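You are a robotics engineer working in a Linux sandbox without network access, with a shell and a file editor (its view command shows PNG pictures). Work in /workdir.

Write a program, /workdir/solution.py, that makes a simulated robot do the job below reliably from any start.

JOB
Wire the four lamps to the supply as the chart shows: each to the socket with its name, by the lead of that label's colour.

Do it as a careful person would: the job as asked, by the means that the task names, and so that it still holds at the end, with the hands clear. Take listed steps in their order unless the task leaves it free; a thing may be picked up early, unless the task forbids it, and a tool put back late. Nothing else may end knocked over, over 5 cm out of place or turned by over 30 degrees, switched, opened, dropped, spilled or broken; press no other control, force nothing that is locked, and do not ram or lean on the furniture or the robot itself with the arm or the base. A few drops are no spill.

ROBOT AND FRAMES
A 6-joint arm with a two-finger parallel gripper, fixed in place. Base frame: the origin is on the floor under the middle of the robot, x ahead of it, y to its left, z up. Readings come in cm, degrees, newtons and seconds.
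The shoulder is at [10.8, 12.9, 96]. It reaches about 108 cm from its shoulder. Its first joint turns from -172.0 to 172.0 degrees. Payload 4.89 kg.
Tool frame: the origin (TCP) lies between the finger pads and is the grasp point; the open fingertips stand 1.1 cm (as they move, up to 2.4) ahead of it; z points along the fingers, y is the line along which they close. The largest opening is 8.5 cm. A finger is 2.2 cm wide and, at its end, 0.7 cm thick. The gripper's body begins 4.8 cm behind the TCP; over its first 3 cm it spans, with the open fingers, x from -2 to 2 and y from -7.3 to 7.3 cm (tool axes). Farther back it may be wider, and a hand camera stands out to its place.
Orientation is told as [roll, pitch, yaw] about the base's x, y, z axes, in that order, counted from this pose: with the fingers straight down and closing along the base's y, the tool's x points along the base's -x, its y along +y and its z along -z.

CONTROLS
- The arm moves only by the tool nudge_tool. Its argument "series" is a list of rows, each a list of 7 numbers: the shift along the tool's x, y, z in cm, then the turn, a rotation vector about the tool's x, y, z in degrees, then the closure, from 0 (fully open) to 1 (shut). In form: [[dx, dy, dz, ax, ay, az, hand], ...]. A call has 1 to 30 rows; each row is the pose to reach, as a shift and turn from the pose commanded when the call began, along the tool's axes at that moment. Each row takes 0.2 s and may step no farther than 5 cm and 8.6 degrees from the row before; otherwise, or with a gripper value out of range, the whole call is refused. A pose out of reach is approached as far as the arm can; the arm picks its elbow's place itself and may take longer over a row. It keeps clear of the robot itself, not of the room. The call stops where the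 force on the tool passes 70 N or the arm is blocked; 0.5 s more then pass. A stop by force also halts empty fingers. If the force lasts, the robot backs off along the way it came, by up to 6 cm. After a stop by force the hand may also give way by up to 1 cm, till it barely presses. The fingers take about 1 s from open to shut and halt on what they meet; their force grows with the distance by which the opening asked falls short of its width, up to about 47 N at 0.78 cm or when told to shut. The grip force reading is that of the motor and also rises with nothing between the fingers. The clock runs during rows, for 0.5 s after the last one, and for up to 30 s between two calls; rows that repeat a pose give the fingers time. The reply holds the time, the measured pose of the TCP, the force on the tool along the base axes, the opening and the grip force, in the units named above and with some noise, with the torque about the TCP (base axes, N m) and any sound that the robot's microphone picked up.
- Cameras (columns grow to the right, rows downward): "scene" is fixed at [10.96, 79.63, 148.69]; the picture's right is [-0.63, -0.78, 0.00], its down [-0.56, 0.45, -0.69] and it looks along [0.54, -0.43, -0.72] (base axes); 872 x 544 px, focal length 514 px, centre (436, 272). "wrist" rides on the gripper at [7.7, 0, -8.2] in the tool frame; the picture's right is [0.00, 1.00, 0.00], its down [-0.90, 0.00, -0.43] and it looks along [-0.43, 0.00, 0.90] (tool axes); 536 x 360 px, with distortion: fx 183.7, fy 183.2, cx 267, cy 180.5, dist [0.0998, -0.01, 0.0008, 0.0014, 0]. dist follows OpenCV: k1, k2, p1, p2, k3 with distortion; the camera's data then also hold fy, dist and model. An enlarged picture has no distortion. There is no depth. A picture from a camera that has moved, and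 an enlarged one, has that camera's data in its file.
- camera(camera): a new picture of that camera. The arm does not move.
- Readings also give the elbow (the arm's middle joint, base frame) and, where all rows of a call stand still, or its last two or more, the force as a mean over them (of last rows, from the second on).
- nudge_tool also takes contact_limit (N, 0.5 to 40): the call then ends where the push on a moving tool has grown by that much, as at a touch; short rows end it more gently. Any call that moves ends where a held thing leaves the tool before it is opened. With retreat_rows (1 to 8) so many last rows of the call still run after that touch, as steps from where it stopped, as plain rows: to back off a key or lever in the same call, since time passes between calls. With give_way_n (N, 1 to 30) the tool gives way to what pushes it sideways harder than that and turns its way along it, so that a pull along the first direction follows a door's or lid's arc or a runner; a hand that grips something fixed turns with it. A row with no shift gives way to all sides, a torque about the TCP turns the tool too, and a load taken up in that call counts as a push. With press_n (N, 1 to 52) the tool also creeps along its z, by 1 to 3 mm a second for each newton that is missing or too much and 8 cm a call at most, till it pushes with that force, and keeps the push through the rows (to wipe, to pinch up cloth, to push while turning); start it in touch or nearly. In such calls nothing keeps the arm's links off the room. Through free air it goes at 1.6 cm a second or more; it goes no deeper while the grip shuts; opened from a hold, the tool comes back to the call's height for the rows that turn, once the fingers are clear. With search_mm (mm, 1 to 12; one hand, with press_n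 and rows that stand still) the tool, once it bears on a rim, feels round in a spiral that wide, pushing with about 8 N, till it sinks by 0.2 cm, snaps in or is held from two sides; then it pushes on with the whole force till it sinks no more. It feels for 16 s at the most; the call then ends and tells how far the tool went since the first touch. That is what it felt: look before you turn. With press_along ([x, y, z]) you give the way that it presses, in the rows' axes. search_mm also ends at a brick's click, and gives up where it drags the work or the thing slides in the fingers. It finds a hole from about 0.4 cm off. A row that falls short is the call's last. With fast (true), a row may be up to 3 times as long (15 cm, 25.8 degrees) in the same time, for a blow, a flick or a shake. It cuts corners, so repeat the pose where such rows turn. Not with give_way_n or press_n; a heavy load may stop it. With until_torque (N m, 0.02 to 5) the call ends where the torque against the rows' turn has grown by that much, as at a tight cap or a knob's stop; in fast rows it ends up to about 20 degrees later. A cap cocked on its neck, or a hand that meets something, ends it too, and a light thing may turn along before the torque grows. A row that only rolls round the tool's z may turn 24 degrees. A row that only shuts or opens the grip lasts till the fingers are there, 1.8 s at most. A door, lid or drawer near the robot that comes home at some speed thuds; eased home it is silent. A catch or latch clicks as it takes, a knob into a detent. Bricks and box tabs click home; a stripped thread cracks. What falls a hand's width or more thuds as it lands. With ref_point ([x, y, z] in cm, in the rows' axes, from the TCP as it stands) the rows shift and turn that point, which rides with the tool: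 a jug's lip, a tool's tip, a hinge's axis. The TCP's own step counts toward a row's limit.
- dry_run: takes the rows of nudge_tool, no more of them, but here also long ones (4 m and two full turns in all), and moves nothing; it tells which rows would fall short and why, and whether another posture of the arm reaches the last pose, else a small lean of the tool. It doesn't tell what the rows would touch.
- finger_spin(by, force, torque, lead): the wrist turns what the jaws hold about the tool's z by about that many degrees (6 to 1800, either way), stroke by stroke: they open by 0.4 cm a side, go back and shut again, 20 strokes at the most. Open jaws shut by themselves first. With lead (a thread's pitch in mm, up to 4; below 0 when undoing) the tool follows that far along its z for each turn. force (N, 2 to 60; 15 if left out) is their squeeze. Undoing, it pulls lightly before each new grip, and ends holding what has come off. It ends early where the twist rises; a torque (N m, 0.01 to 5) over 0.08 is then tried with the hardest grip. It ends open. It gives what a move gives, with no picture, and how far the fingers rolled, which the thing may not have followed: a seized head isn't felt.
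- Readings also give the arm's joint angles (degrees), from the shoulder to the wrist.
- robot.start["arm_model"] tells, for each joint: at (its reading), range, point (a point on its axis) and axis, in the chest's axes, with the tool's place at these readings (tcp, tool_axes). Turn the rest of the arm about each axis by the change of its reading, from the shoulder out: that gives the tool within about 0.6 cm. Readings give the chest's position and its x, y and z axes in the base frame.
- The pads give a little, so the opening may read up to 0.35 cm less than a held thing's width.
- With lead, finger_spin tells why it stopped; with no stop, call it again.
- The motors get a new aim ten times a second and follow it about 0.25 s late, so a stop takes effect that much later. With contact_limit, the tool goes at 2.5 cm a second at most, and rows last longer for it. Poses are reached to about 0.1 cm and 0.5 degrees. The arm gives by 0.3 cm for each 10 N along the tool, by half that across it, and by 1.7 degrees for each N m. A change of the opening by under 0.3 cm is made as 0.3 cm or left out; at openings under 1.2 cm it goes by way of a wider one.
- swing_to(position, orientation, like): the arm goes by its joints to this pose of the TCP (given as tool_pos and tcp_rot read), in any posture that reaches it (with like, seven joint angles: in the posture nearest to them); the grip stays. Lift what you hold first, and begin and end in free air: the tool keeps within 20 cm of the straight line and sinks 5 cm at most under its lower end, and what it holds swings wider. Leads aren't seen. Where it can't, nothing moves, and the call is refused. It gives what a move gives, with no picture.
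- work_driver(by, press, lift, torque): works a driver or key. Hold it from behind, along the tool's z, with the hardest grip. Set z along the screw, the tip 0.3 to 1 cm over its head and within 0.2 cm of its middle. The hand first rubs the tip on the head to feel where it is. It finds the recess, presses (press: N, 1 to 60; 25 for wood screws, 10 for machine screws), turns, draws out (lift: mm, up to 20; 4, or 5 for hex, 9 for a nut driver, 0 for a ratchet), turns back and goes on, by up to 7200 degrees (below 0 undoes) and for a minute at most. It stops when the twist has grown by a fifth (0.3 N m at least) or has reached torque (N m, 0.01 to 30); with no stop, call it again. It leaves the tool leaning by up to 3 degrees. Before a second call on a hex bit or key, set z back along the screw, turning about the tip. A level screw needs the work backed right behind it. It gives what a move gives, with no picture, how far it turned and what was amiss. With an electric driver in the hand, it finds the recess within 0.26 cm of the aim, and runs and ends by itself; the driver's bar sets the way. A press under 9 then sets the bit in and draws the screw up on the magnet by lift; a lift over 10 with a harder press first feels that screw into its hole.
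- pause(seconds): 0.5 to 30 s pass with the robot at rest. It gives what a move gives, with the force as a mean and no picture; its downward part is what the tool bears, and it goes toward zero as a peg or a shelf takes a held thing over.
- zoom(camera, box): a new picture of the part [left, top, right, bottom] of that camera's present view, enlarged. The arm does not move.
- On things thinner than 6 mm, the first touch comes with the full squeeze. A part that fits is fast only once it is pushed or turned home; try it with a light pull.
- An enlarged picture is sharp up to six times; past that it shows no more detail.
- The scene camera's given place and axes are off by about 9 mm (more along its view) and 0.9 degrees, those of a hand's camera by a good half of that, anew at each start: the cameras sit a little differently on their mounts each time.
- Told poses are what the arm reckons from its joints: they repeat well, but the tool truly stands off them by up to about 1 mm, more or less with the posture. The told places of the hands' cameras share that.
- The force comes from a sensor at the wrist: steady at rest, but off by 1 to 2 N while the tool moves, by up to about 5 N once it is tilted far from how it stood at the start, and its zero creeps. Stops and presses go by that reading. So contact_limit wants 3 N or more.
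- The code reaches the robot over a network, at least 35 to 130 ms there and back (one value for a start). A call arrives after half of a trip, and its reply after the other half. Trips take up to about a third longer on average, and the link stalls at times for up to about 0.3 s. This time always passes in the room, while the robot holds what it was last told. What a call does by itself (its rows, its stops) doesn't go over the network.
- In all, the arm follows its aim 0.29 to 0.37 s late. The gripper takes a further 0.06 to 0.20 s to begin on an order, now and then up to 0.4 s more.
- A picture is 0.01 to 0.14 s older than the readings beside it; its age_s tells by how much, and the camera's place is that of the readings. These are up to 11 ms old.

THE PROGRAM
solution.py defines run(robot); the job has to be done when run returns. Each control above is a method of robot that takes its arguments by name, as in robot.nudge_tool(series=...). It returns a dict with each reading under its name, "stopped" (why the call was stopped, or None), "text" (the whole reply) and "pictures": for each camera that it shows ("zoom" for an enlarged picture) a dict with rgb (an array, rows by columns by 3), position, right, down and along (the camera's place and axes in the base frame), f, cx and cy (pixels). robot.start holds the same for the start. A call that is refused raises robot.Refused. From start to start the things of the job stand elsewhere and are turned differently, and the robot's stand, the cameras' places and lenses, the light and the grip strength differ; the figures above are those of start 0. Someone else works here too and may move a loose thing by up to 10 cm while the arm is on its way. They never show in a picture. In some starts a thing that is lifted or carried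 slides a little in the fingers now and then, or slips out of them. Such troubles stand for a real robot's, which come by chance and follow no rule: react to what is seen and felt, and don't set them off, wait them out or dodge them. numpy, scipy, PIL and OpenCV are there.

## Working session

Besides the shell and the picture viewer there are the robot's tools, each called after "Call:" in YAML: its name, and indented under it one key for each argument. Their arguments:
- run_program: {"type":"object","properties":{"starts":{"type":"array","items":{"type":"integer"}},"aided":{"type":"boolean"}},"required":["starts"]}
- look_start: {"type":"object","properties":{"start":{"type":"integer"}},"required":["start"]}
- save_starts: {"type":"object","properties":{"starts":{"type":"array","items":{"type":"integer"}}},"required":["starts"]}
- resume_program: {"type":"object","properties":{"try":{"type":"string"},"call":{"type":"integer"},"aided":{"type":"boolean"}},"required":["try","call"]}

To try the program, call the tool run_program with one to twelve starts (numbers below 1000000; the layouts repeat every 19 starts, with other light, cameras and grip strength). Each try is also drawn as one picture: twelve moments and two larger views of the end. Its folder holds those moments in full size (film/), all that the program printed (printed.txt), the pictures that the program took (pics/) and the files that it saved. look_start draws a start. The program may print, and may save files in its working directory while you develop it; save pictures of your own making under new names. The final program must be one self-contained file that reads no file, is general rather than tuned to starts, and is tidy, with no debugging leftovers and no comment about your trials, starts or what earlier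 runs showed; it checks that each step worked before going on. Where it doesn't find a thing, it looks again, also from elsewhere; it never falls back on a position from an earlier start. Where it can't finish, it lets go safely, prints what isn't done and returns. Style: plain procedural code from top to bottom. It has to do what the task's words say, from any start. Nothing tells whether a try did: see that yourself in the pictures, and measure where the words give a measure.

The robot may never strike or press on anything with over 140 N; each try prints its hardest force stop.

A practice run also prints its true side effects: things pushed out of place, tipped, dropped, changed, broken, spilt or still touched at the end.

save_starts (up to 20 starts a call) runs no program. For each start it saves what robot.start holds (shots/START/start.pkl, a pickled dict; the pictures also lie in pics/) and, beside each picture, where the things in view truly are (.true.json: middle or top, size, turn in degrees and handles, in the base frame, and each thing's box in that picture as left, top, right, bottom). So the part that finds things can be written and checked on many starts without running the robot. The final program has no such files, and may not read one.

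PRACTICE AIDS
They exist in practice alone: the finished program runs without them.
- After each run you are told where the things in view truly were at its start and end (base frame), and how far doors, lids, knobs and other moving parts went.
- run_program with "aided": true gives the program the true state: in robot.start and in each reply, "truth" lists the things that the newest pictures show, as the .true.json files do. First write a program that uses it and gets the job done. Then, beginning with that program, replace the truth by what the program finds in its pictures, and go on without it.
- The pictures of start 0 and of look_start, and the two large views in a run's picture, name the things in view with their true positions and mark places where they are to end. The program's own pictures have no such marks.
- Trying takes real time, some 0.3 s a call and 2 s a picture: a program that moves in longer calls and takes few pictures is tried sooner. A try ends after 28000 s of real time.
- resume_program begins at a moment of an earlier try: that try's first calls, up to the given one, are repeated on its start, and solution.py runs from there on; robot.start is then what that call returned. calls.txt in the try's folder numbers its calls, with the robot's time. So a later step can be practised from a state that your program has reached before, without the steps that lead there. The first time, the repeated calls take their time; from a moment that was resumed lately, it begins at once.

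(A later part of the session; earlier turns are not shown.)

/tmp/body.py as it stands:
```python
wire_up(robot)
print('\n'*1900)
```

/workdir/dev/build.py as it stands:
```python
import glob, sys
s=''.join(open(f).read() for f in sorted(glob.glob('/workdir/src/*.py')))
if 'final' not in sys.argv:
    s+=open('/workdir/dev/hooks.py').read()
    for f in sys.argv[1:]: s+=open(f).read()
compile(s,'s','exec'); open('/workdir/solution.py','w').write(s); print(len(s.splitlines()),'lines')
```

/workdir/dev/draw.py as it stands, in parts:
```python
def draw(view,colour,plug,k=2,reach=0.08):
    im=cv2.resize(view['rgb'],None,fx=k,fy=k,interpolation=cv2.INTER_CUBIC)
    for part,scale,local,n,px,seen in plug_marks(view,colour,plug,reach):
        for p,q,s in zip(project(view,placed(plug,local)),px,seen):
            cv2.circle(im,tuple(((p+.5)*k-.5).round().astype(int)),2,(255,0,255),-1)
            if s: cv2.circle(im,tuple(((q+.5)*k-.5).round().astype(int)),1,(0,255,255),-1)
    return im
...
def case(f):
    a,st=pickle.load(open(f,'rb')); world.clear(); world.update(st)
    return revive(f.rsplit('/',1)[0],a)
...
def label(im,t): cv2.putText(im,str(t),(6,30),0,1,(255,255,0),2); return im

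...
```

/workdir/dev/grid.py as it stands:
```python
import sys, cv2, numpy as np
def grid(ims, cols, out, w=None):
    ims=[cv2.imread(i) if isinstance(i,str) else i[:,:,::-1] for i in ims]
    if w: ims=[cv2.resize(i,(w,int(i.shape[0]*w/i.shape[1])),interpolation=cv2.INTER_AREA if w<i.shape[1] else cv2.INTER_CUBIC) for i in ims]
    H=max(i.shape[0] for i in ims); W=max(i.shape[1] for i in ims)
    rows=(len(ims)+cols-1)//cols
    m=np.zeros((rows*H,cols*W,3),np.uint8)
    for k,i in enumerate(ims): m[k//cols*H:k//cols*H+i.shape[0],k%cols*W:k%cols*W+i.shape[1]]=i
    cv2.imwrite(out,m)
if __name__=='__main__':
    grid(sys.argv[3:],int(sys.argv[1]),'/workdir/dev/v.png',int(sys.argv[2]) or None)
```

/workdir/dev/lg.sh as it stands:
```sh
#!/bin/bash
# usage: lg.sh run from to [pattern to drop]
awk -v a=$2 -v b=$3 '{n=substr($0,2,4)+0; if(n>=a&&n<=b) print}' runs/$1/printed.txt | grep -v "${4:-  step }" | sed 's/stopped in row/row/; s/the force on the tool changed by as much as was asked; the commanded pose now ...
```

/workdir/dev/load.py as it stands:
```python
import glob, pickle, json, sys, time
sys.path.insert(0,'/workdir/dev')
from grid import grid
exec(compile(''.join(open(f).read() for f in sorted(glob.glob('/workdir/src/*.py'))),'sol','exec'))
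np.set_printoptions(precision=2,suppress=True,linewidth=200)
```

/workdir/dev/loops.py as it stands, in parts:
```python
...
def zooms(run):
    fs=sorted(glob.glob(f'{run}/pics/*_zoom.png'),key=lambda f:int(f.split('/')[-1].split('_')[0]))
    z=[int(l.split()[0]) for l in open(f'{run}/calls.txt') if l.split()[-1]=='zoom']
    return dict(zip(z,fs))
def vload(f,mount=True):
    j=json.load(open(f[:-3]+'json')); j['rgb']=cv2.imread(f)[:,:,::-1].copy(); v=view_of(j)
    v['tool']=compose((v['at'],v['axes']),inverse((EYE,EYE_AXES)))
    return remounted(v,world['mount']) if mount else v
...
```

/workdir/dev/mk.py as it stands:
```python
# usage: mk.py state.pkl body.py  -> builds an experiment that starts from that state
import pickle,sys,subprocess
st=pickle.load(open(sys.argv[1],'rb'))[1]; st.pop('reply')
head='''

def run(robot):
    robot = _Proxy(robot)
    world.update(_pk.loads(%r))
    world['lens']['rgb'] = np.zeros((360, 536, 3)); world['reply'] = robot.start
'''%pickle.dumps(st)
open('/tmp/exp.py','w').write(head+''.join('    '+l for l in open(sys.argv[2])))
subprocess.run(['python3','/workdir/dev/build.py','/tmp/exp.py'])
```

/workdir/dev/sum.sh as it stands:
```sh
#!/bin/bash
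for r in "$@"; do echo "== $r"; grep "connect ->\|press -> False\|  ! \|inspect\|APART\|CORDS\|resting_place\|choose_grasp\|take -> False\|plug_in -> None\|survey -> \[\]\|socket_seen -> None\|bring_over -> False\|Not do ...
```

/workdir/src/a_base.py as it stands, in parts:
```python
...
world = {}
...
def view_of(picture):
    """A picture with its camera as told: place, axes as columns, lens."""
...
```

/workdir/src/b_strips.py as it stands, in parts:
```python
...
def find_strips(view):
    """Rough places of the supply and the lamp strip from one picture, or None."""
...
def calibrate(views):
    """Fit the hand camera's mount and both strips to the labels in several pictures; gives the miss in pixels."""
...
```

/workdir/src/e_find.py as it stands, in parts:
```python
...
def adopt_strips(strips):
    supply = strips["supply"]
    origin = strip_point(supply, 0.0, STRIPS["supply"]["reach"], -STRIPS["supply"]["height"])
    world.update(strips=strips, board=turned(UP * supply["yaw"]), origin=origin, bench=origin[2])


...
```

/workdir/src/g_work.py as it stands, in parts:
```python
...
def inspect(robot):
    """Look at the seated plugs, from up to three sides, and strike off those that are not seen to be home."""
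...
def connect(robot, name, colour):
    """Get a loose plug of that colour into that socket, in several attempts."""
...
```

Call:
resume_program:
  try: "027_start17"
  call: 369
  aided: true

```text
start 17: the program ran to its end; ended at 842 s after 51 calls; force stops 0; side effects: none; picture: runs/031_start17/film.png
truly, at the start (base frame, cm): blue test lead middle [27.2, 82.5, 74.3]; blue plug middle [22.0, 70.8, 74.7], turned -13.0 degrees; blue plug middle [26.6, 69.7, 74.7], turned -13.0 degrees; red test lead middle [37.4, 72.4, 74.3]; red plug middle [28.4, 63.1, 74.7], turned -33.0 degrees; red plug middle [32.5, 60.5, 74.7], turned -33.0 degrees; green test lead middle [61.7, 22.3, 74.4]; green plug middle [50.0, 16.0, 74.7], turned -33.0 degrees; green plug middle [54.0, 13.4, 74.7], turned -33.0 degrees; yellow test lead middle [70.8, 15.6, 74.3]; yellow plug middle [66.6, 3.5, 74.7], turned -9.0 degrees; yellow plug middle [71.3, 2.7, 74.7], turned -9.0 degrees
truly, at the end (base frame, cm): blue test lead middle [56.3, 38.3, 85.5]; blue plug middle [64.4, 33.2, 78.7], turned -45.0 degrees; blue plug middle [49.1, 30.8, 79.5], turned -44.0 degrees; red test lead middle [51.2, 46.7, 82.1]; red plug middle [40.7, 39.3, 79.5], turned -46.0 degrees; red plug middle [58.7, 38.9, 78.7], turned -43.0 degrees; green test lead middle [60.6, 36.3, 83.8]; green plug middle [53.0, 44.5, 78.7], turned -46.0 degrees; green plug middle [53.4, 26.5, 79.5], turned -44.0 degrees; yellow test lead middle [52.5, 41.9, 85.0]; yellow plug middle [44.9, 35.0, 79.5], turned -44.0 degrees; yellow plug middle [47.4, 50.2, 78.7], turned -45.0 degrees
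 0.2 1. ]  | err [-0.03 -0.05  0.13] tilt 1
[  47  839.5]     fit 47 moved [ 0.01 -0.    0.06] 0.4deg [0.85 0.5  0.75]  | err [-0.03 -0.09  0.14] tilt 0
[  48  839.5]     fit 48 moved [-0.01  0.02  0.01] 0.2deg [1. 0. 1.]  | err [ 0.06 -0.01  0.08] tilt 0
[  49  839.5]     fit 49 moved [-0.    0.02  0.02] 0.5deg [1. 0. 1.]  | err [-0.01  0.    0.1 ] tilt 0
[  50  839.5]     fit 50 moved [0.05 0.   0.19] 1.2deg [1. 0. 1.]  | err [ 0.07 -0.13  0.26] tilt 2
[  51  839.5]     fit 51 moved [0.02 0.   0.1 ] 0.4deg [1. 0. 1.]  | err [ 0.03 -0.04  0.18] tilt 1
[  51  839.5] inspect -> open [] (2.2s)
```

```bash
cd /workdir && dev/lg.sh 031_start17 14 44 | cut -c1-150; cat > dev/rp.py <<'E'
# pictures of a (resumed) dev run by the hook's own call count
import sys,glob,pickle
exec(open('/workdir/dev/load.py').read()); exec(open('/workdir/dev/draw.py').read())
ims=[]
for run in sys.argv[3:]:
    run,_,kinds=run.partition(':')
    for f in sorted(glob.glob(f'runs/{run}/d*.pkl')):
        kind=f.split('/')[-1][6:-4]
        if kind in (kinds or 'socket_seen').split(','):
            a=case(f); v=a[0] if isinstance(a[0],dict) else a[0][0]
            ims.append(label(v['rgb'].copy(),run[9:]+':'+f.split('/')[-1][1:5]))
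grid(ims[:24],int(sys.argv[1]),'dev/v.png',int(sys.argv[2]))
E
python3 dev/rp.py 3 450 031_start17:pose_in_hand
```

```text
[  14  754.9] take -> True width 1.8 
[  16  756.3] pose_in_hand -> [-0.5   0.03  2.18] a 60.5 yaw -0.8 gap 0.29 borne 5.0 est tilt 89.9 | err [0.1  0.01 0.1 ] tilt 90 
[  19  790.4] pose_in_hand -> [-0.51  0.03  2.19] a 59.7 yaw -0.6 gap 0.28 borne 4.8 est tilt 0.8 | err [ 0.01 -0.13  0.11] tilt 1 (1.2s)
[  20  795.7] bring_over -> True at [12.08 10.97  8.23] (1.4s)
[  25  800.8] pose_in_hand -> [-0.58  0.02  2.26] a 60.0 yaw -0.7 gap 0.32 borne 4.7 est tilt 0.5 | err [-0.    0.05  0.04] tilt 0 
[  25  800.8] socket_seen -> [ 0.03 -0.08  0.  ] 
[  26  802.1] cords_at -> - 
[  26  802.1] take_aim -> [-0.55  0.02  2.2 ] a 60.0 yaw -0.7 gap 0.28 tip [ 0.6  -0.01  4.19] 
[  27  803.6] line_up -> err [ 0.04 -0.    0.07] 0.4 
[  33  810.0]   ! nudge_tool None snap F [-2.5, 0.1, 12.2] w 1.8 at [12.06 10.89  6.35]
[  36  815.1] press -> True 0.04 
[  42  837.8] come_clear -> at [ 16.15 -10.1   30.04] 
[  42  837.8] connect -> ======= lamp blue True (5.8s)
[  44  839.5]     fit 44 moved [ 0.    0.05 -0.  ] 0.2deg [0.85 0.   0.88]  | err [-0.08  0.01  0.08] tilt 0
```

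View /workdir/dev/v.png

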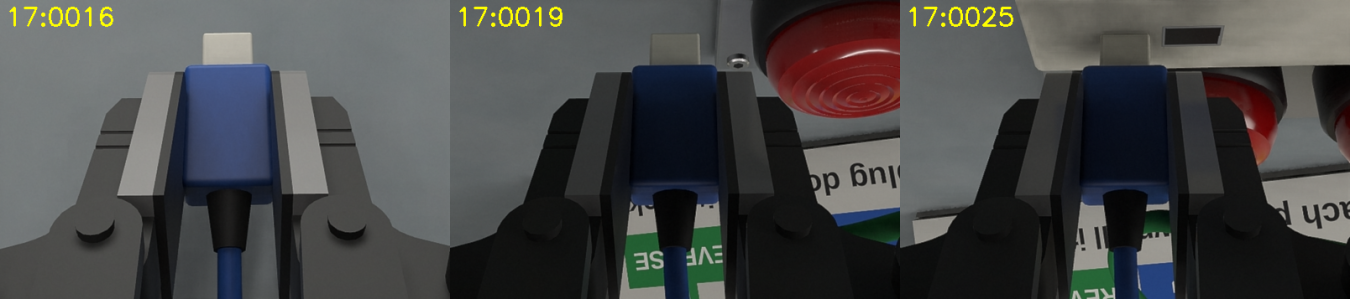

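```bash
cd /workdir && cat > dev/rebuild.py <<'E'
# usage: rebuild.py run out.pkl "lamp red,lamp green" -> the world of a hook-free run, from its pictures
exec(open('/workdir/dev/loops.py').read().split("if __name__")[0])
run='runs/'+sys.argv[1]; Z=zooms(run); ks=sorted(Z)
other=pickle.load(open(sorted(glob.glob('runs/029_start42/d*_connect.pkl'))[0],'rb'))[1]
world.update(mount=np.zeros(6),offset=np.zeros(3),opening=3.2,heard='',popped=False,shoulder=other['shoulder'],reply={},
  seated={tuple(s.split()) for s in sys.argv[3].split(',') if s},lying=np.zeros((0,3)))
f=sorted(glob.glob(run+'/pics/*_wrist.json'))[0]; j=json.load(open(f)); j['rgb']=np.zeros((2,2,3))
world['lens']={k:v for k,v in view_of(j).items() if k not in('rgb','maps')}
adopt_strips(find_strips(vload(Z[ks[1]])))
print(calibrate([vload(Z[k],False) for k in ks[2:7]])); adopt_strips(world['strips'])
print(world['origin'],world['mount'],world['shoulder'])
pickle.dump((None,dict(world)),open(sys.argv[2],'wb'))
E
python3 dev/rebuild.py 030_start102 dev/w102.pkl "lamp red,lamp green,supply red,supply green,supply yellow"
python3 - <<'E'
import pickle,glob
for r in ('029_start42','027_start17','020_start9','023_start10'):
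    st=pickle.load(open(sorted(glob.glob(f'/workdir/runs/{r}/d*_connect.pkl'))[3],'rb'))[1]; print(r,st['shoulder'],sorted(st))
E
cat > /tmp/yellow.py <<'E'
world.setdefault('popped', False)
connect(robot, 'lamp', 'yellow')
inspect(robot)
print('\n' * 1900 + 'END')
E
python3 dev/mk.py dev/w102.pkl /tmp/yellow.py
```

```text
0.22685582885807598
[50.62 29.39 74.14] [ 0.46 -0.1  -0.26 -0.43  0.34 -0.34] [ 5.98  0.01 95.99]
029_start42 [5.980e+00 1.000e-02 9.599e+01] ['bench', 'board', 'heard', 'lens', 'lying', 'mount', 'offset', 'opening', 'origin', 'popped', 'reply', 'seated', 'shoulder', 'strips']
027_start17 [ 6.    0.   96.02] ['bench', 'board', 'heard', 'lens', 'lying', 'mount', 'offset', 'opening', 'origin', 'popped', 'reply', 'seated', 'shoulder', 'strips']
020_start9 [5.98e+00 1.00e-02 9.60e+01] ['bench', 'board', 'heard', 'lens', 'lying', 'mount', 'offset', 'opening', 'origin', 'popped', 'reply', 'seated', 'shoulder', 'strips']
023_start10 [6.0e+00 1.0e-02 9.6e+01] ['bench', 'board', 'heard', 'lens', 'lying', 'mount', 'offset', 'opening', 'origin', 'popped', 'reply', 'seated', 'shoulder', 'strips']
1678 lines
```

Call:
resume_program:
  try: "030_start102"
  call: 390

```text
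start 102: the program ran to its end; ended at 868 s after 63 calls; force stops 0; side effects: none; picture: runs/032_start102/film.png
truly, at the start (base frame, cm): blue test lead middle [31.8, 66.4, 74.3]; blue plug middle [25.9, 55.0, 74.7], turned -16.0 degrees; blue plug middle [30.6, 53.6, 74.7], turned -16.0 degrees; red test lead middle [50.0, 63.3, 74.3]; red plug middle [40.1, 55.9, 74.7], turned -32.0 degrees; red plug middle [44.1, 53.4, 74.7], turned -32.0 degrees; green test lead middle [67.4, 18.3, 74.3]; green plug middle [59.0, 8.1, 74.7], turned -11.0 degrees; green plug middle [63.7, 7.2, 74.7], turned -11.0 degrees; yellow test lead middle [90.6, 13.1, 74.3]; yellow plug middle [78.9, 8.0, 74.7], turned -56.0 degrees; yellow plug middle [81.6, 4.0, 74.7], turned -56.0 degrees
truly, at the end (base frame, cm): blue test lead middle [31.8, 66.4, 74.3]; blue plug middle [25.9, 55.0, 74.7], turned -16.0 degrees; blue plug middle [30.5, 53.7, 74.7], turned -14.0 degrees; red test lead middle [56.1, 42.6, 82.7]; red plug middle [44.2, 35.7, 79.5], turned -46.0 degrees; red plug middle [62.2, 35.4, 78.7], turned -43.0 degrees; green test lead middle [64.5, 31.6, 83.8]; green plug middle [56.6, 41.0, 78.7], turned -46.0 degrees; green plug middle [56.9, 23.0, 79.5], turned -44.0 degrees; yellow test lead middle [56.2, 38.5, 84.5]; yellow plug middle [48.4, 31.5, 79.5], turned -46.0 degrees; yellow plug middle [50.9, 46.7, 78.7], turned -46.0 degrees
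clear -> at [-16.07 -10.25  30.02] 
[  56  864.1] connect -> ======= lamp yellow True (13.3s)
[  58  865.9]     fit 58 moved [ 0.02 -0.01  0.06] 1.6deg [1. 0. 1.] 
[  59  865.9]     fit 59 moved [-0.02  0.01  0.03] 0.6deg [1. 0. 1.] 
[  60  865.9]     fit 60 moved [-0.01 -0.02  0.11] 0.4deg [0.78 0.17 0.88] 
[  61  865.9]     fit 61 moved [-0.04 -0.01  0.12] 1.0deg [1. 0. 1.] 
[  62  865.9]     fit 62 moved [ 0.02 -0.02  0.11] 0.8deg [1. 0. 1.] 
[  63  865.9]     fit 63 moved [-0.01 -0.03  0.13] 0.6deg [1. 0. 1.] 
[  63  865.9] inspect -> open [('supply', 'blue'), ('lamp', 'blue')] (1.7s)












































































































































































































































































































































































































































































































































































































































































































































































































































































































































































































































































































































































































































































































































































































































































































































































































































































































































































































































































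































































































END
```

```bash
cd /workdir && sed -i 's/1900/1990/' /tmp/yellow.py dev/hooks.py; dev/lg.sh 032_start102 28 57 | cut -c1-130 | grep -v "^$"; sed 's/yellow/blue/' /tmp/yellow.py > /tmp/blue.py; sed 's/yellow/green/' /tmp/yellow.py > /tmp/green.py; for r in 027_start15 020_start9 023_start10 023_start12 027_start14 023_start1; do echo $r $(ls runs/$r | grep connect | cut -c2-5 | head -9); done; python3 dev/mk.py $(ls runs/027_start15/d*_connect.pkl | sed -n 8p) /tmp/blue.py
```

```text
[  28  781.1]     fit 28 moved [-0.02 -0.02 -0.03] 0.8deg [1. 1. 1.] 
[  29  783.1] take -> True width 1.79 
[  31  784.5] pose_in_hand -> [-0.57  0.04  2.19] a 58.8 yaw 0.4 gap 0.23 borne 5.0 est tilt 89.1 
[  34  815.5] pose_in_hand -> [-0.62  0.04  2.24] a 58.4 yaw 0.4 gap 0.23 borne 4.5 est tilt 0.3 (1.6s)
[  35  821.2] bring_over -> True at [-11.97  10.77   8.13] (1.8s)
[  39  825.0] pose_in_hand -> [-0.63  0.03  2.25] a 58.3 yaw 0.1 gap 0.23 borne 4.6 est tilt 0.4 (1.5s)
[  39  825.0] socket_seen -> [-0.05 -0.02  0.  ] 
[  40  827.6] cords_at -> - 
[  40  827.6] take_aim -> [-0.65  0.03  2.29] a 58.3 yaw 0.1 gap 0.26 tip [0.56 0.03 4.24] (1.6s)
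[  41  829.2] line_up -> err [-0.02  0.01 -0.02] 0.5 
[  47  835.6]   ! nudge_tool None snap F [-1.4, -0.4, 9.7] w 1.79 at [-12.1   10.65   6.28]
[  50  840.9] press -> True 0.07 
[  56  864.1] come_clear -> at [-16.07 -10.25  30.02] 
[  56  864.1] connect -> ======= lamp yellow True (13.3s)
027_start15 0056 0098 0140 0200 0261 0323 0383 0428
020_start9 0065 0121 0176 0279 0317 0444 0484 0538
023_start10 0071 0130 0170 0212 0258 0316 0436 0568 0712
023_start12 0069 0111 0168 0211 0268 0310 0366 0407
027_start14 0074 0134 0191 0253 0312 0375 0421 0465
023_start1 0088 0146 0185 0227 0267 0344 0385 0439
1678 lines
```

Call:
resume_program:
  try: "027_start15"
  call: 383

```text
start 15: the program ran to its end; ended at 851 s after 52 calls; force stops 0; side effects: none; picture: runs/033_start15/film.png
truly, at the start (base frame, cm): blue test lead middle [55.7, 66.6, 74.4]; blue plug middle [43.3, 62.6, 74.7], turned -63.0 degrees; blue plug middle [45.8, 58.9, 74.7], turned -61.0 degrees; red test lead middle [51.6, 57.1, 74.3]; red plug middle [40.9, 50.1, 74.7], turned -45.0 degrees; red plug middle [44.1, 46.5, 74.7], turned -46.0 degrees; green test lead middle [75.9, 20.5, 74.3]; green plug middle [65.8, 11.9, 74.7], turned -25.0 degrees; green plug middle [70.2, 9.9, 74.7], turned -25.0 degrees; yellow test lead middle [99.3, 23.9, 74.3]; yellow plug middle [92.0, 13.3, 74.7], turned -24.0 degrees; yellow plug middle [96.4, 11.4, 74.7], turned -24.0 degrees
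truly, at the end (base frame, cm): blue test lead middle [70.4, 38.2, 85.7]; blue plug middle [78.5, 33.3, 78.7], turned -45.0 degrees; blue plug middle [63.3, 30.8, 79.5], turned -45.0 degrees; red test lead middle [65.2, 46.7, 82.8]; red plug middle [54.8, 39.3, 79.5], turned -46.0 degrees; red plug middle [72.8, 38.9, 78.7], turned -44.0 degrees; green test lead middle [74.7, 36.5, 83.8]; green plug middle [67.2, 44.6, 78.7], turned -47.0 degrees; green plug middle [67.5, 26.6, 79.5], turned -44.0 degrees; yellow test lead middle [66.6, 42.0, 85.1]; yellow plug middle [59.1, 35.0, 79.5], turned -45.0 degrees; yellow plug middle [61.5, 50.2, 78.7], turned -46.0 degrees
1  0.07] 0.9deg [0.96 0.33 1.  ] 
[  47  848.3]     fit 47 moved [-0.04  0.01  0.02] 0.6deg [0.85 0.17 1.  ] 
[  48  848.3]     fit 48 moved [ 0.02 -0.01  0.08] 0.6deg [0.86 0.5  0.75] 
[  49  848.3]     fit 49 moved [-0.02  0.02  0.03] 0.3deg [1. 0. 1.] 
[  50  848.3]     fit 50 moved [-0.07  0.01  0.08] 0.7deg [1. 0. 1.] 
[  51  848.3]     fit 51 moved [ 0.04 -0.02  0.19] 1.1deg [1. 0. 1.] 
[  52  848.3]     fit 52 moved [ 0.   -0.02  0.13] 0.3deg [1. 0. 1.] 
[  52  848.3] inspect -> open [] (2.6s)





























































































































































































































































































































































































































































































































































































































































































































































































































































































































































































































































































































































































































































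








































































































































































































































































































































































































































































































































































































































































































































































































END
```

```bash
cd /workdir && sed -i "s/print('.n' \* 1990 + 'END')/print('. ' + '\\\\n' * 2990 + 'END')/" /tmp/yellow.py /tmp/green.py /tmp/blue.py; cat /tmp/yellow.py; sed -i 's/1990/2990/' dev/hooks.py; dev/sum.sh 033_start15; python3 dev/mk.py runs/023_start10/d0316_connect.pkl /tmp/yellow.py
```

```text
world.setdefault('popped', False)
connect(robot, 'lamp', 'yellow')
inspect(robot)
print('. ' + '\n' * 2990 + 'END')
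== 033_start15
[ 9] fit True cost 0.0 w 1.8 a 60.0 [ 43] = lamp blue True 
[ 52] inspect -> open [] 
1678 lines
```

Call:
resume_program:
  try: "023_start10"
  call: 258

```text
start 10: the program ran to its end; ended at 617 s after 71 calls; force stops 0; side effects: none; picture: runs/034_start10/film.png
truly, at the start (base frame, cm): blue test lead middle [44.1, 76.4, 74.4]; blue plug middle [30.9, 77.7, 74.7], turned -84.0 degrees; blue plug middle [32.1, 73.1, 74.7], turned -87.0 degrees; red test lead middle [44.2, 70.2, 74.5]; red plug middle [38.0, 58.8, 74.7], turned -19.0 degrees; red plug middle [42.7, 57.5, 74.7], turned -18.0 degrees; green test lead middle [86.4, 31.4, 74.4]; green plug middle [73.4, 30.4, 74.7], turned -80.0 degrees; green plug middle [75.0, 26.0, 74.7], turned -73.0 degrees; yellow test lead middle [93.7, 25.8, 74.4]; yellow plug middle [83.6, 18.1, 74.7], turned -45.0 degrees; yellow plug middle [87.0, 14.8, 74.7], turned -42.0 degrees
truly, at the end (base frame, cm): blue test lead middle [44.9, 60.9, 75.9]; blue plug middle [38.9, 72.0, 74.7], turned 22.0 degrees; blue plug middle [37.0, 70.1, 74.7], turned 45.0 degrees; red test lead middle [54.8, 52.5, 81.6]; red plug middle [47.7, 46.2, 79.5], turned -45.0 degrees; red plug middle [65.7, 46.0, 78.7], turned -44.0 degrees; green test lead middle [66.6, 43.6, 85.7]; green plug middle [60.1, 51.6, 78.7], turned -47.0 degrees; green plug middle [60.4, 33.6, 79.5], turned -45.0 degrees; yellow test lead middle [58.5, 45.0, 85.5]; yellow plug middle [52.0, 42.1, 79.5], turned -47.0 degrees; yellow plug middle [54.5, 57.2, 78.8], turned -45.0 degrees














































































































































































































































































































































































































































































































































































































































































































































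

















































































































































































































































































































































































































































































































































































































































































































































































































































































































































































































































































































































































































































































































































































































































































































































































































































































































































































































































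END
```

```bash
cd /workdir && python3 dev/mk.py runs/023_start12/d0111_connect.pkl /tmp/green.py
```

```text
1678 lines
```

Call:
resume_program:
  try: "023_start12"
  call: 69

```text
start 12: the program ran to its end; ended at 232 s after 57 calls; force stops 0; side effects: none; picture: runs/035_start12/film.png
truly, at the start (base frame, cm): blue test lead middle [35.2, 82.1, 74.3]; blue plug middle [24.2, 75.5, 74.7], turned -48.0 degrees; blue plug middle [27.4, 71.9, 74.7], turned -48.0 degrees; red test lead middle [42.5, 59.1, 74.4]; red plug middle [38.5, 50.0, 74.7], turned -47.0 degrees; red plug middle [41.8, 46.5, 74.7], turned -47.0 degrees; green test lead middle [74.3, 36.3, 74.3]; green plug middle [63.6, 28.7, 74.7], turned -36.0 degrees; green plug middle [67.4, 25.9, 74.7], turned -36.0 degrees; yellow test lead middle [84.3, 24.7, 74.3]; yellow plug middle [72.2, 20.2, 74.7], turned -59.0 degrees; yellow plug middle [74.7, 16.1, 74.7], turned -59.0 degrees
truly, at the end (base frame, cm): blue test lead middle [35.2, 82.1, 74.3]; blue plug middle [24.2, 75.5, 74.7], turned -48.0 degrees; blue plug middle [27.4, 71.9, 74.7], turned -48.0 degrees; red test lead middle [53.8, 60.7, 77.5]; red plug middle [38.8, 53.9, 74.7], turned -83.0 degrees; red plug middle [65.7, 53.1, 78.7], turned -44.0 degrees; green test lead middle [68.9, 47.5, 80.1]; green plug middle [60.1, 58.7, 78.7], turned -45.0 degrees; green plug middle [66.3, 29.2, 74.8], turned -2.0 degrees; yellow test lead middle [84.3, 24.7, 74.3]; yellow plug middle [72.2, 20.2, 74.7], turned -59.0 degrees; yellow plug middle [74.7, 16.1, 74.7], turned -59.0 degrees



































































































































































































































































































































































































































































































































































































































































































































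




























































































































































































































































































































































































































































































































































































































































































































































































































































































































































































































































































































































































































































































































































































































































































































































































































































































































































































































































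END
```

```bash
cd /workdir && dev/sum.sh 034_start10 035_start12; python3 dev/rp.py 3 500 034_start10:pose_in_hand 035_start12:pose_in_hand
```

```text
== 034_start10
[ 9] fit False cost 0.0 w 1.8 a 10.0 [ 15] rest [30. 1. 0.72] head 60 [ 26] fit True cost 0.0 w 1.8 a 60.0 [ 60] ! row 4: LIMIT None F [5.9, 0.2, 1.0] w 3.2 at [-14.48 -3.66 11.85] [ 61] ! row 1: LIMIT None F [3.9, -0.2, 0.9] w 3.17 at [-14.51 -4.26 11.78] [ 64] = lamp yellow True 
[ 71] inspect -> open [('supply', 'blue'), ('lamp', 'blue')] 
== 035_start12
[ 9] fit True cost 1.2 w 1.8 a 60.0 [ 23] cords_at -> CORDS ['red'] [ 54] = lamp green True 
[ 57] inspect -> open [('supply', 'red'), ('supply', 'green'), ('supply', 'yellow'), ('lamp', 'yellow'), ('supply', '
```

View /workdir/dev/v.png

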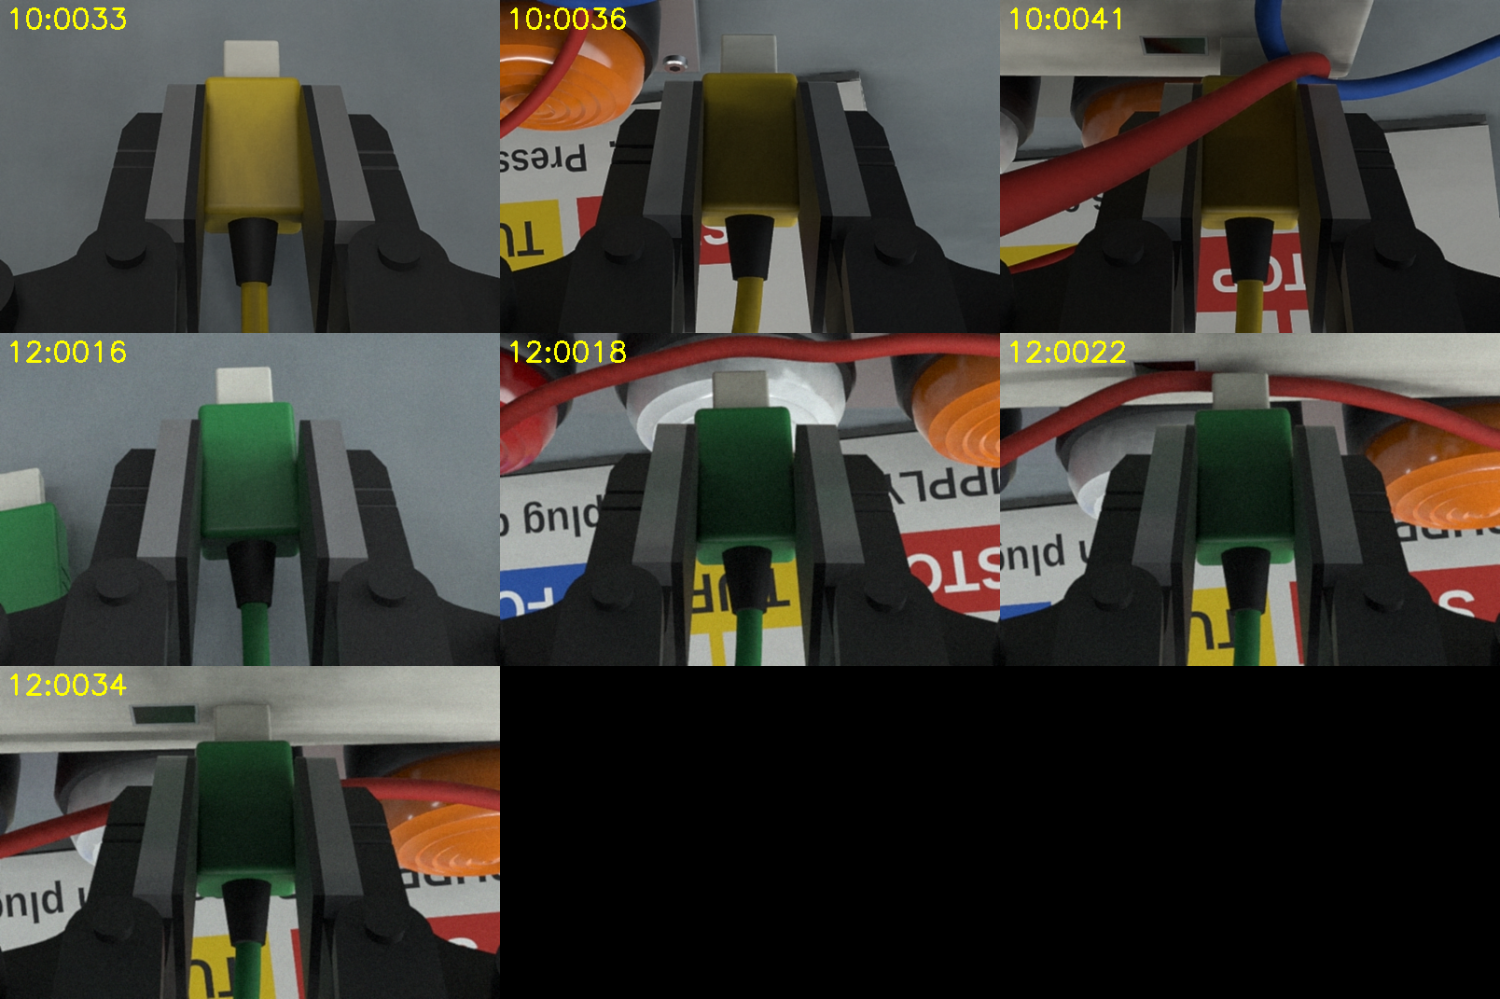

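View /workdir/runs/034_start10/film.png

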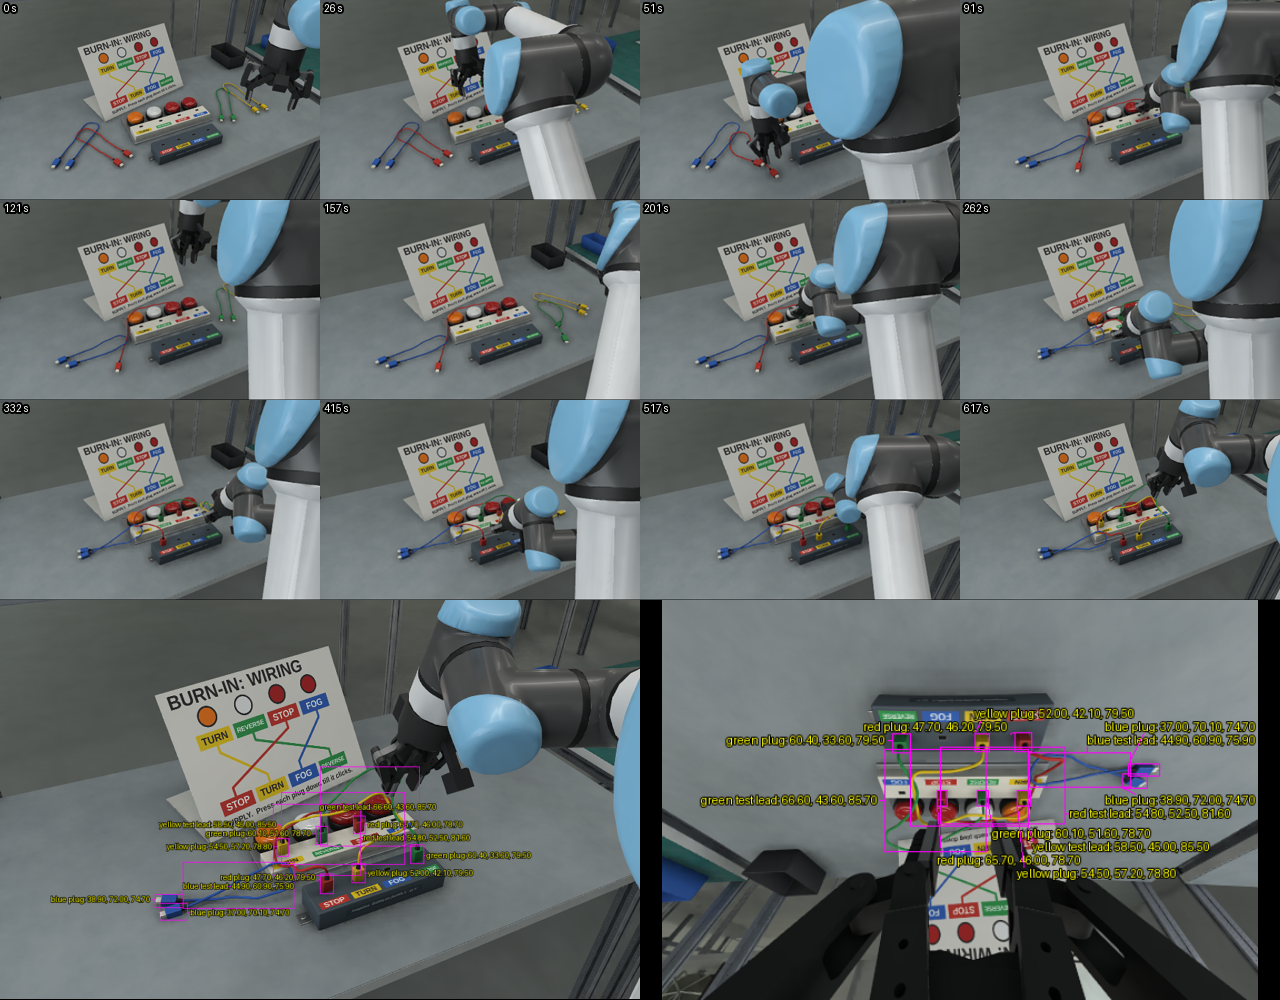

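```bash
cd /workdir && dev/lg.sh 034_start10 36 71 | cut -c1-130 | grep -v "^$"; dev/lg.sh 035_start12 18 54 | cut -c1-130 | grep -v "^$"
```

```text
[  36  552.6] pose_in_hand -> [-0.57  0.07  2.25] a 55.8 yaw 0.1 gap 0.21 borne 4.5 est tilt 3.4 (1.3s)
[  37  557.8] bring_over -> True at [-12.01  10.82   8.14] (1.5s)
[  41  561.5] pose_in_hand -> [-0.58  0.08  2.26] a 55.2 yaw 0.2 gap 0.20 borne 4.7 est tilt 0.6 
[  41  561.5] socket_seen -> [-0.01 -0.09  0.  ] 
[  42  562.8] cords_at -> - 
[  42  562.8] take_aim -> [-0.55  0.07  2.2 ] a 55.2 yaw 0.2 gap 0.17 tip [0.76 0.08 4.09] 
[  46  569.4] line_up -> err [0.02 0.01 0.03] 0.4 
[  53  577.1]   ! nudge_tool None snap F [-1.5, -5.1, 24.9] w 1.8 at [-11.87  10.69   6.24]
[  56  582.1] press -> True 0.12 
[  60  586.7]   ! nudge_tool row 4: LIMIT None F [5.9, 0.2, 1.0] w 3.2 at [-14.48  -3.66  11.85]
[  61  593.0]   ! nudge_tool row 1: LIMIT None F [3.9, -0.2, 0.9] w 3.17 at [-14.51  -4.26  11.78]
[  64  611.1] come_clear -> at [-24.02   3.87  30.05] 
[  64  611.1] connect -> ======= lamp yellow True (12.9s)
[  66  614.4]     fit 66 moved [-0.01 -0.02  0.04] 0.9deg [0.96 0.   1.  ] 
[  67  614.4]     fit 67 moved [-0.03  0.01 -0.01] 1.0deg [1.   0.33 1.  ] 
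[  68  614.4]     fit 68 moved [ 0.03 -0.01  0.09] 1.3deg [0.93 0.5  1.  ] 
[  69  614.4]     fit 69 moved [-0.05 -0.   -0.02] 0.9deg [1. 0. 1.] 
[  70  614.4]     fit 70 moved [-0.02 -0.06  0.  ] 2.1deg [1. 1. 1.] 
[  71  614.4]     fit 71 moved [ 0.01 -0.03  0.05] 1.1deg [1. 0. 1.] 
[  71  614.4] inspect -> open [('supply', 'blue'), ('lamp', 'blue')] (1.8s)
[  18  170.4] pose_in_hand -> [-0.56 -0.04  2.39] a 58.5 yaw -2.3 gap 0.40 borne 5.0 est tilt 2.4 
[  18  170.4] bring_over -> True at [-3.98 11.48  9.85] 
[  22  174.8] pose_in_hand -> [-0.55 -0.04  2.35] a 59.2 yaw -2.0 gap 0.39 borne 5.0 est tilt 1.1 
[  22  174.8] socket_seen -> [0.01 0.07 0.  ] 
[  23  176.1] cords_at -> CORDS ['red'] 
[  23  176.1] take_aim -> [-0.55 -0.04  2.35] a 59.2 yaw -2.0 gap 0.39 tip [ 0.63 -0.12  4.33] 
[  29  190.4] sweep -> SWEPT at [-4.03 10.91  7.66] 
[  34  195.5] pose_in_hand -> [-0.53 -0.04  2.33] a 59.2 yaw -1.7 gap 0.38 borne 4.6 est tilt 0.4 
[  34  195.5] socket_seen -> [0.03 0.07 0.  ] 
[  35  197.1] cords_at -> - 
[  35  197.1] take_aim -> [-0.56 -0.04  2.38] a 59.2 yaw -1.7 gap 0.41 tip [ 0.61 -0.11  4.36] 
[  38  202.1] line_up -> err [-0.01  0.    0.01] 0.4 
[  45  209.9]   ! nudge_tool None snap F [0.0, -0.5, 16.1] w 1.78 at [-4.   10.66  6.49]
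[  48  215.0] press -> True 0.02 
[  54  229.8] come_clear -> at [-3.89  9.37 30.06] 
[  54  229.8] connect -> ======= lamp green True (5.0s)
```

```bash
cd /workdir && python3 dev/build.py && cp -r src dev/src_bak5
```

```text
1668 lines
```

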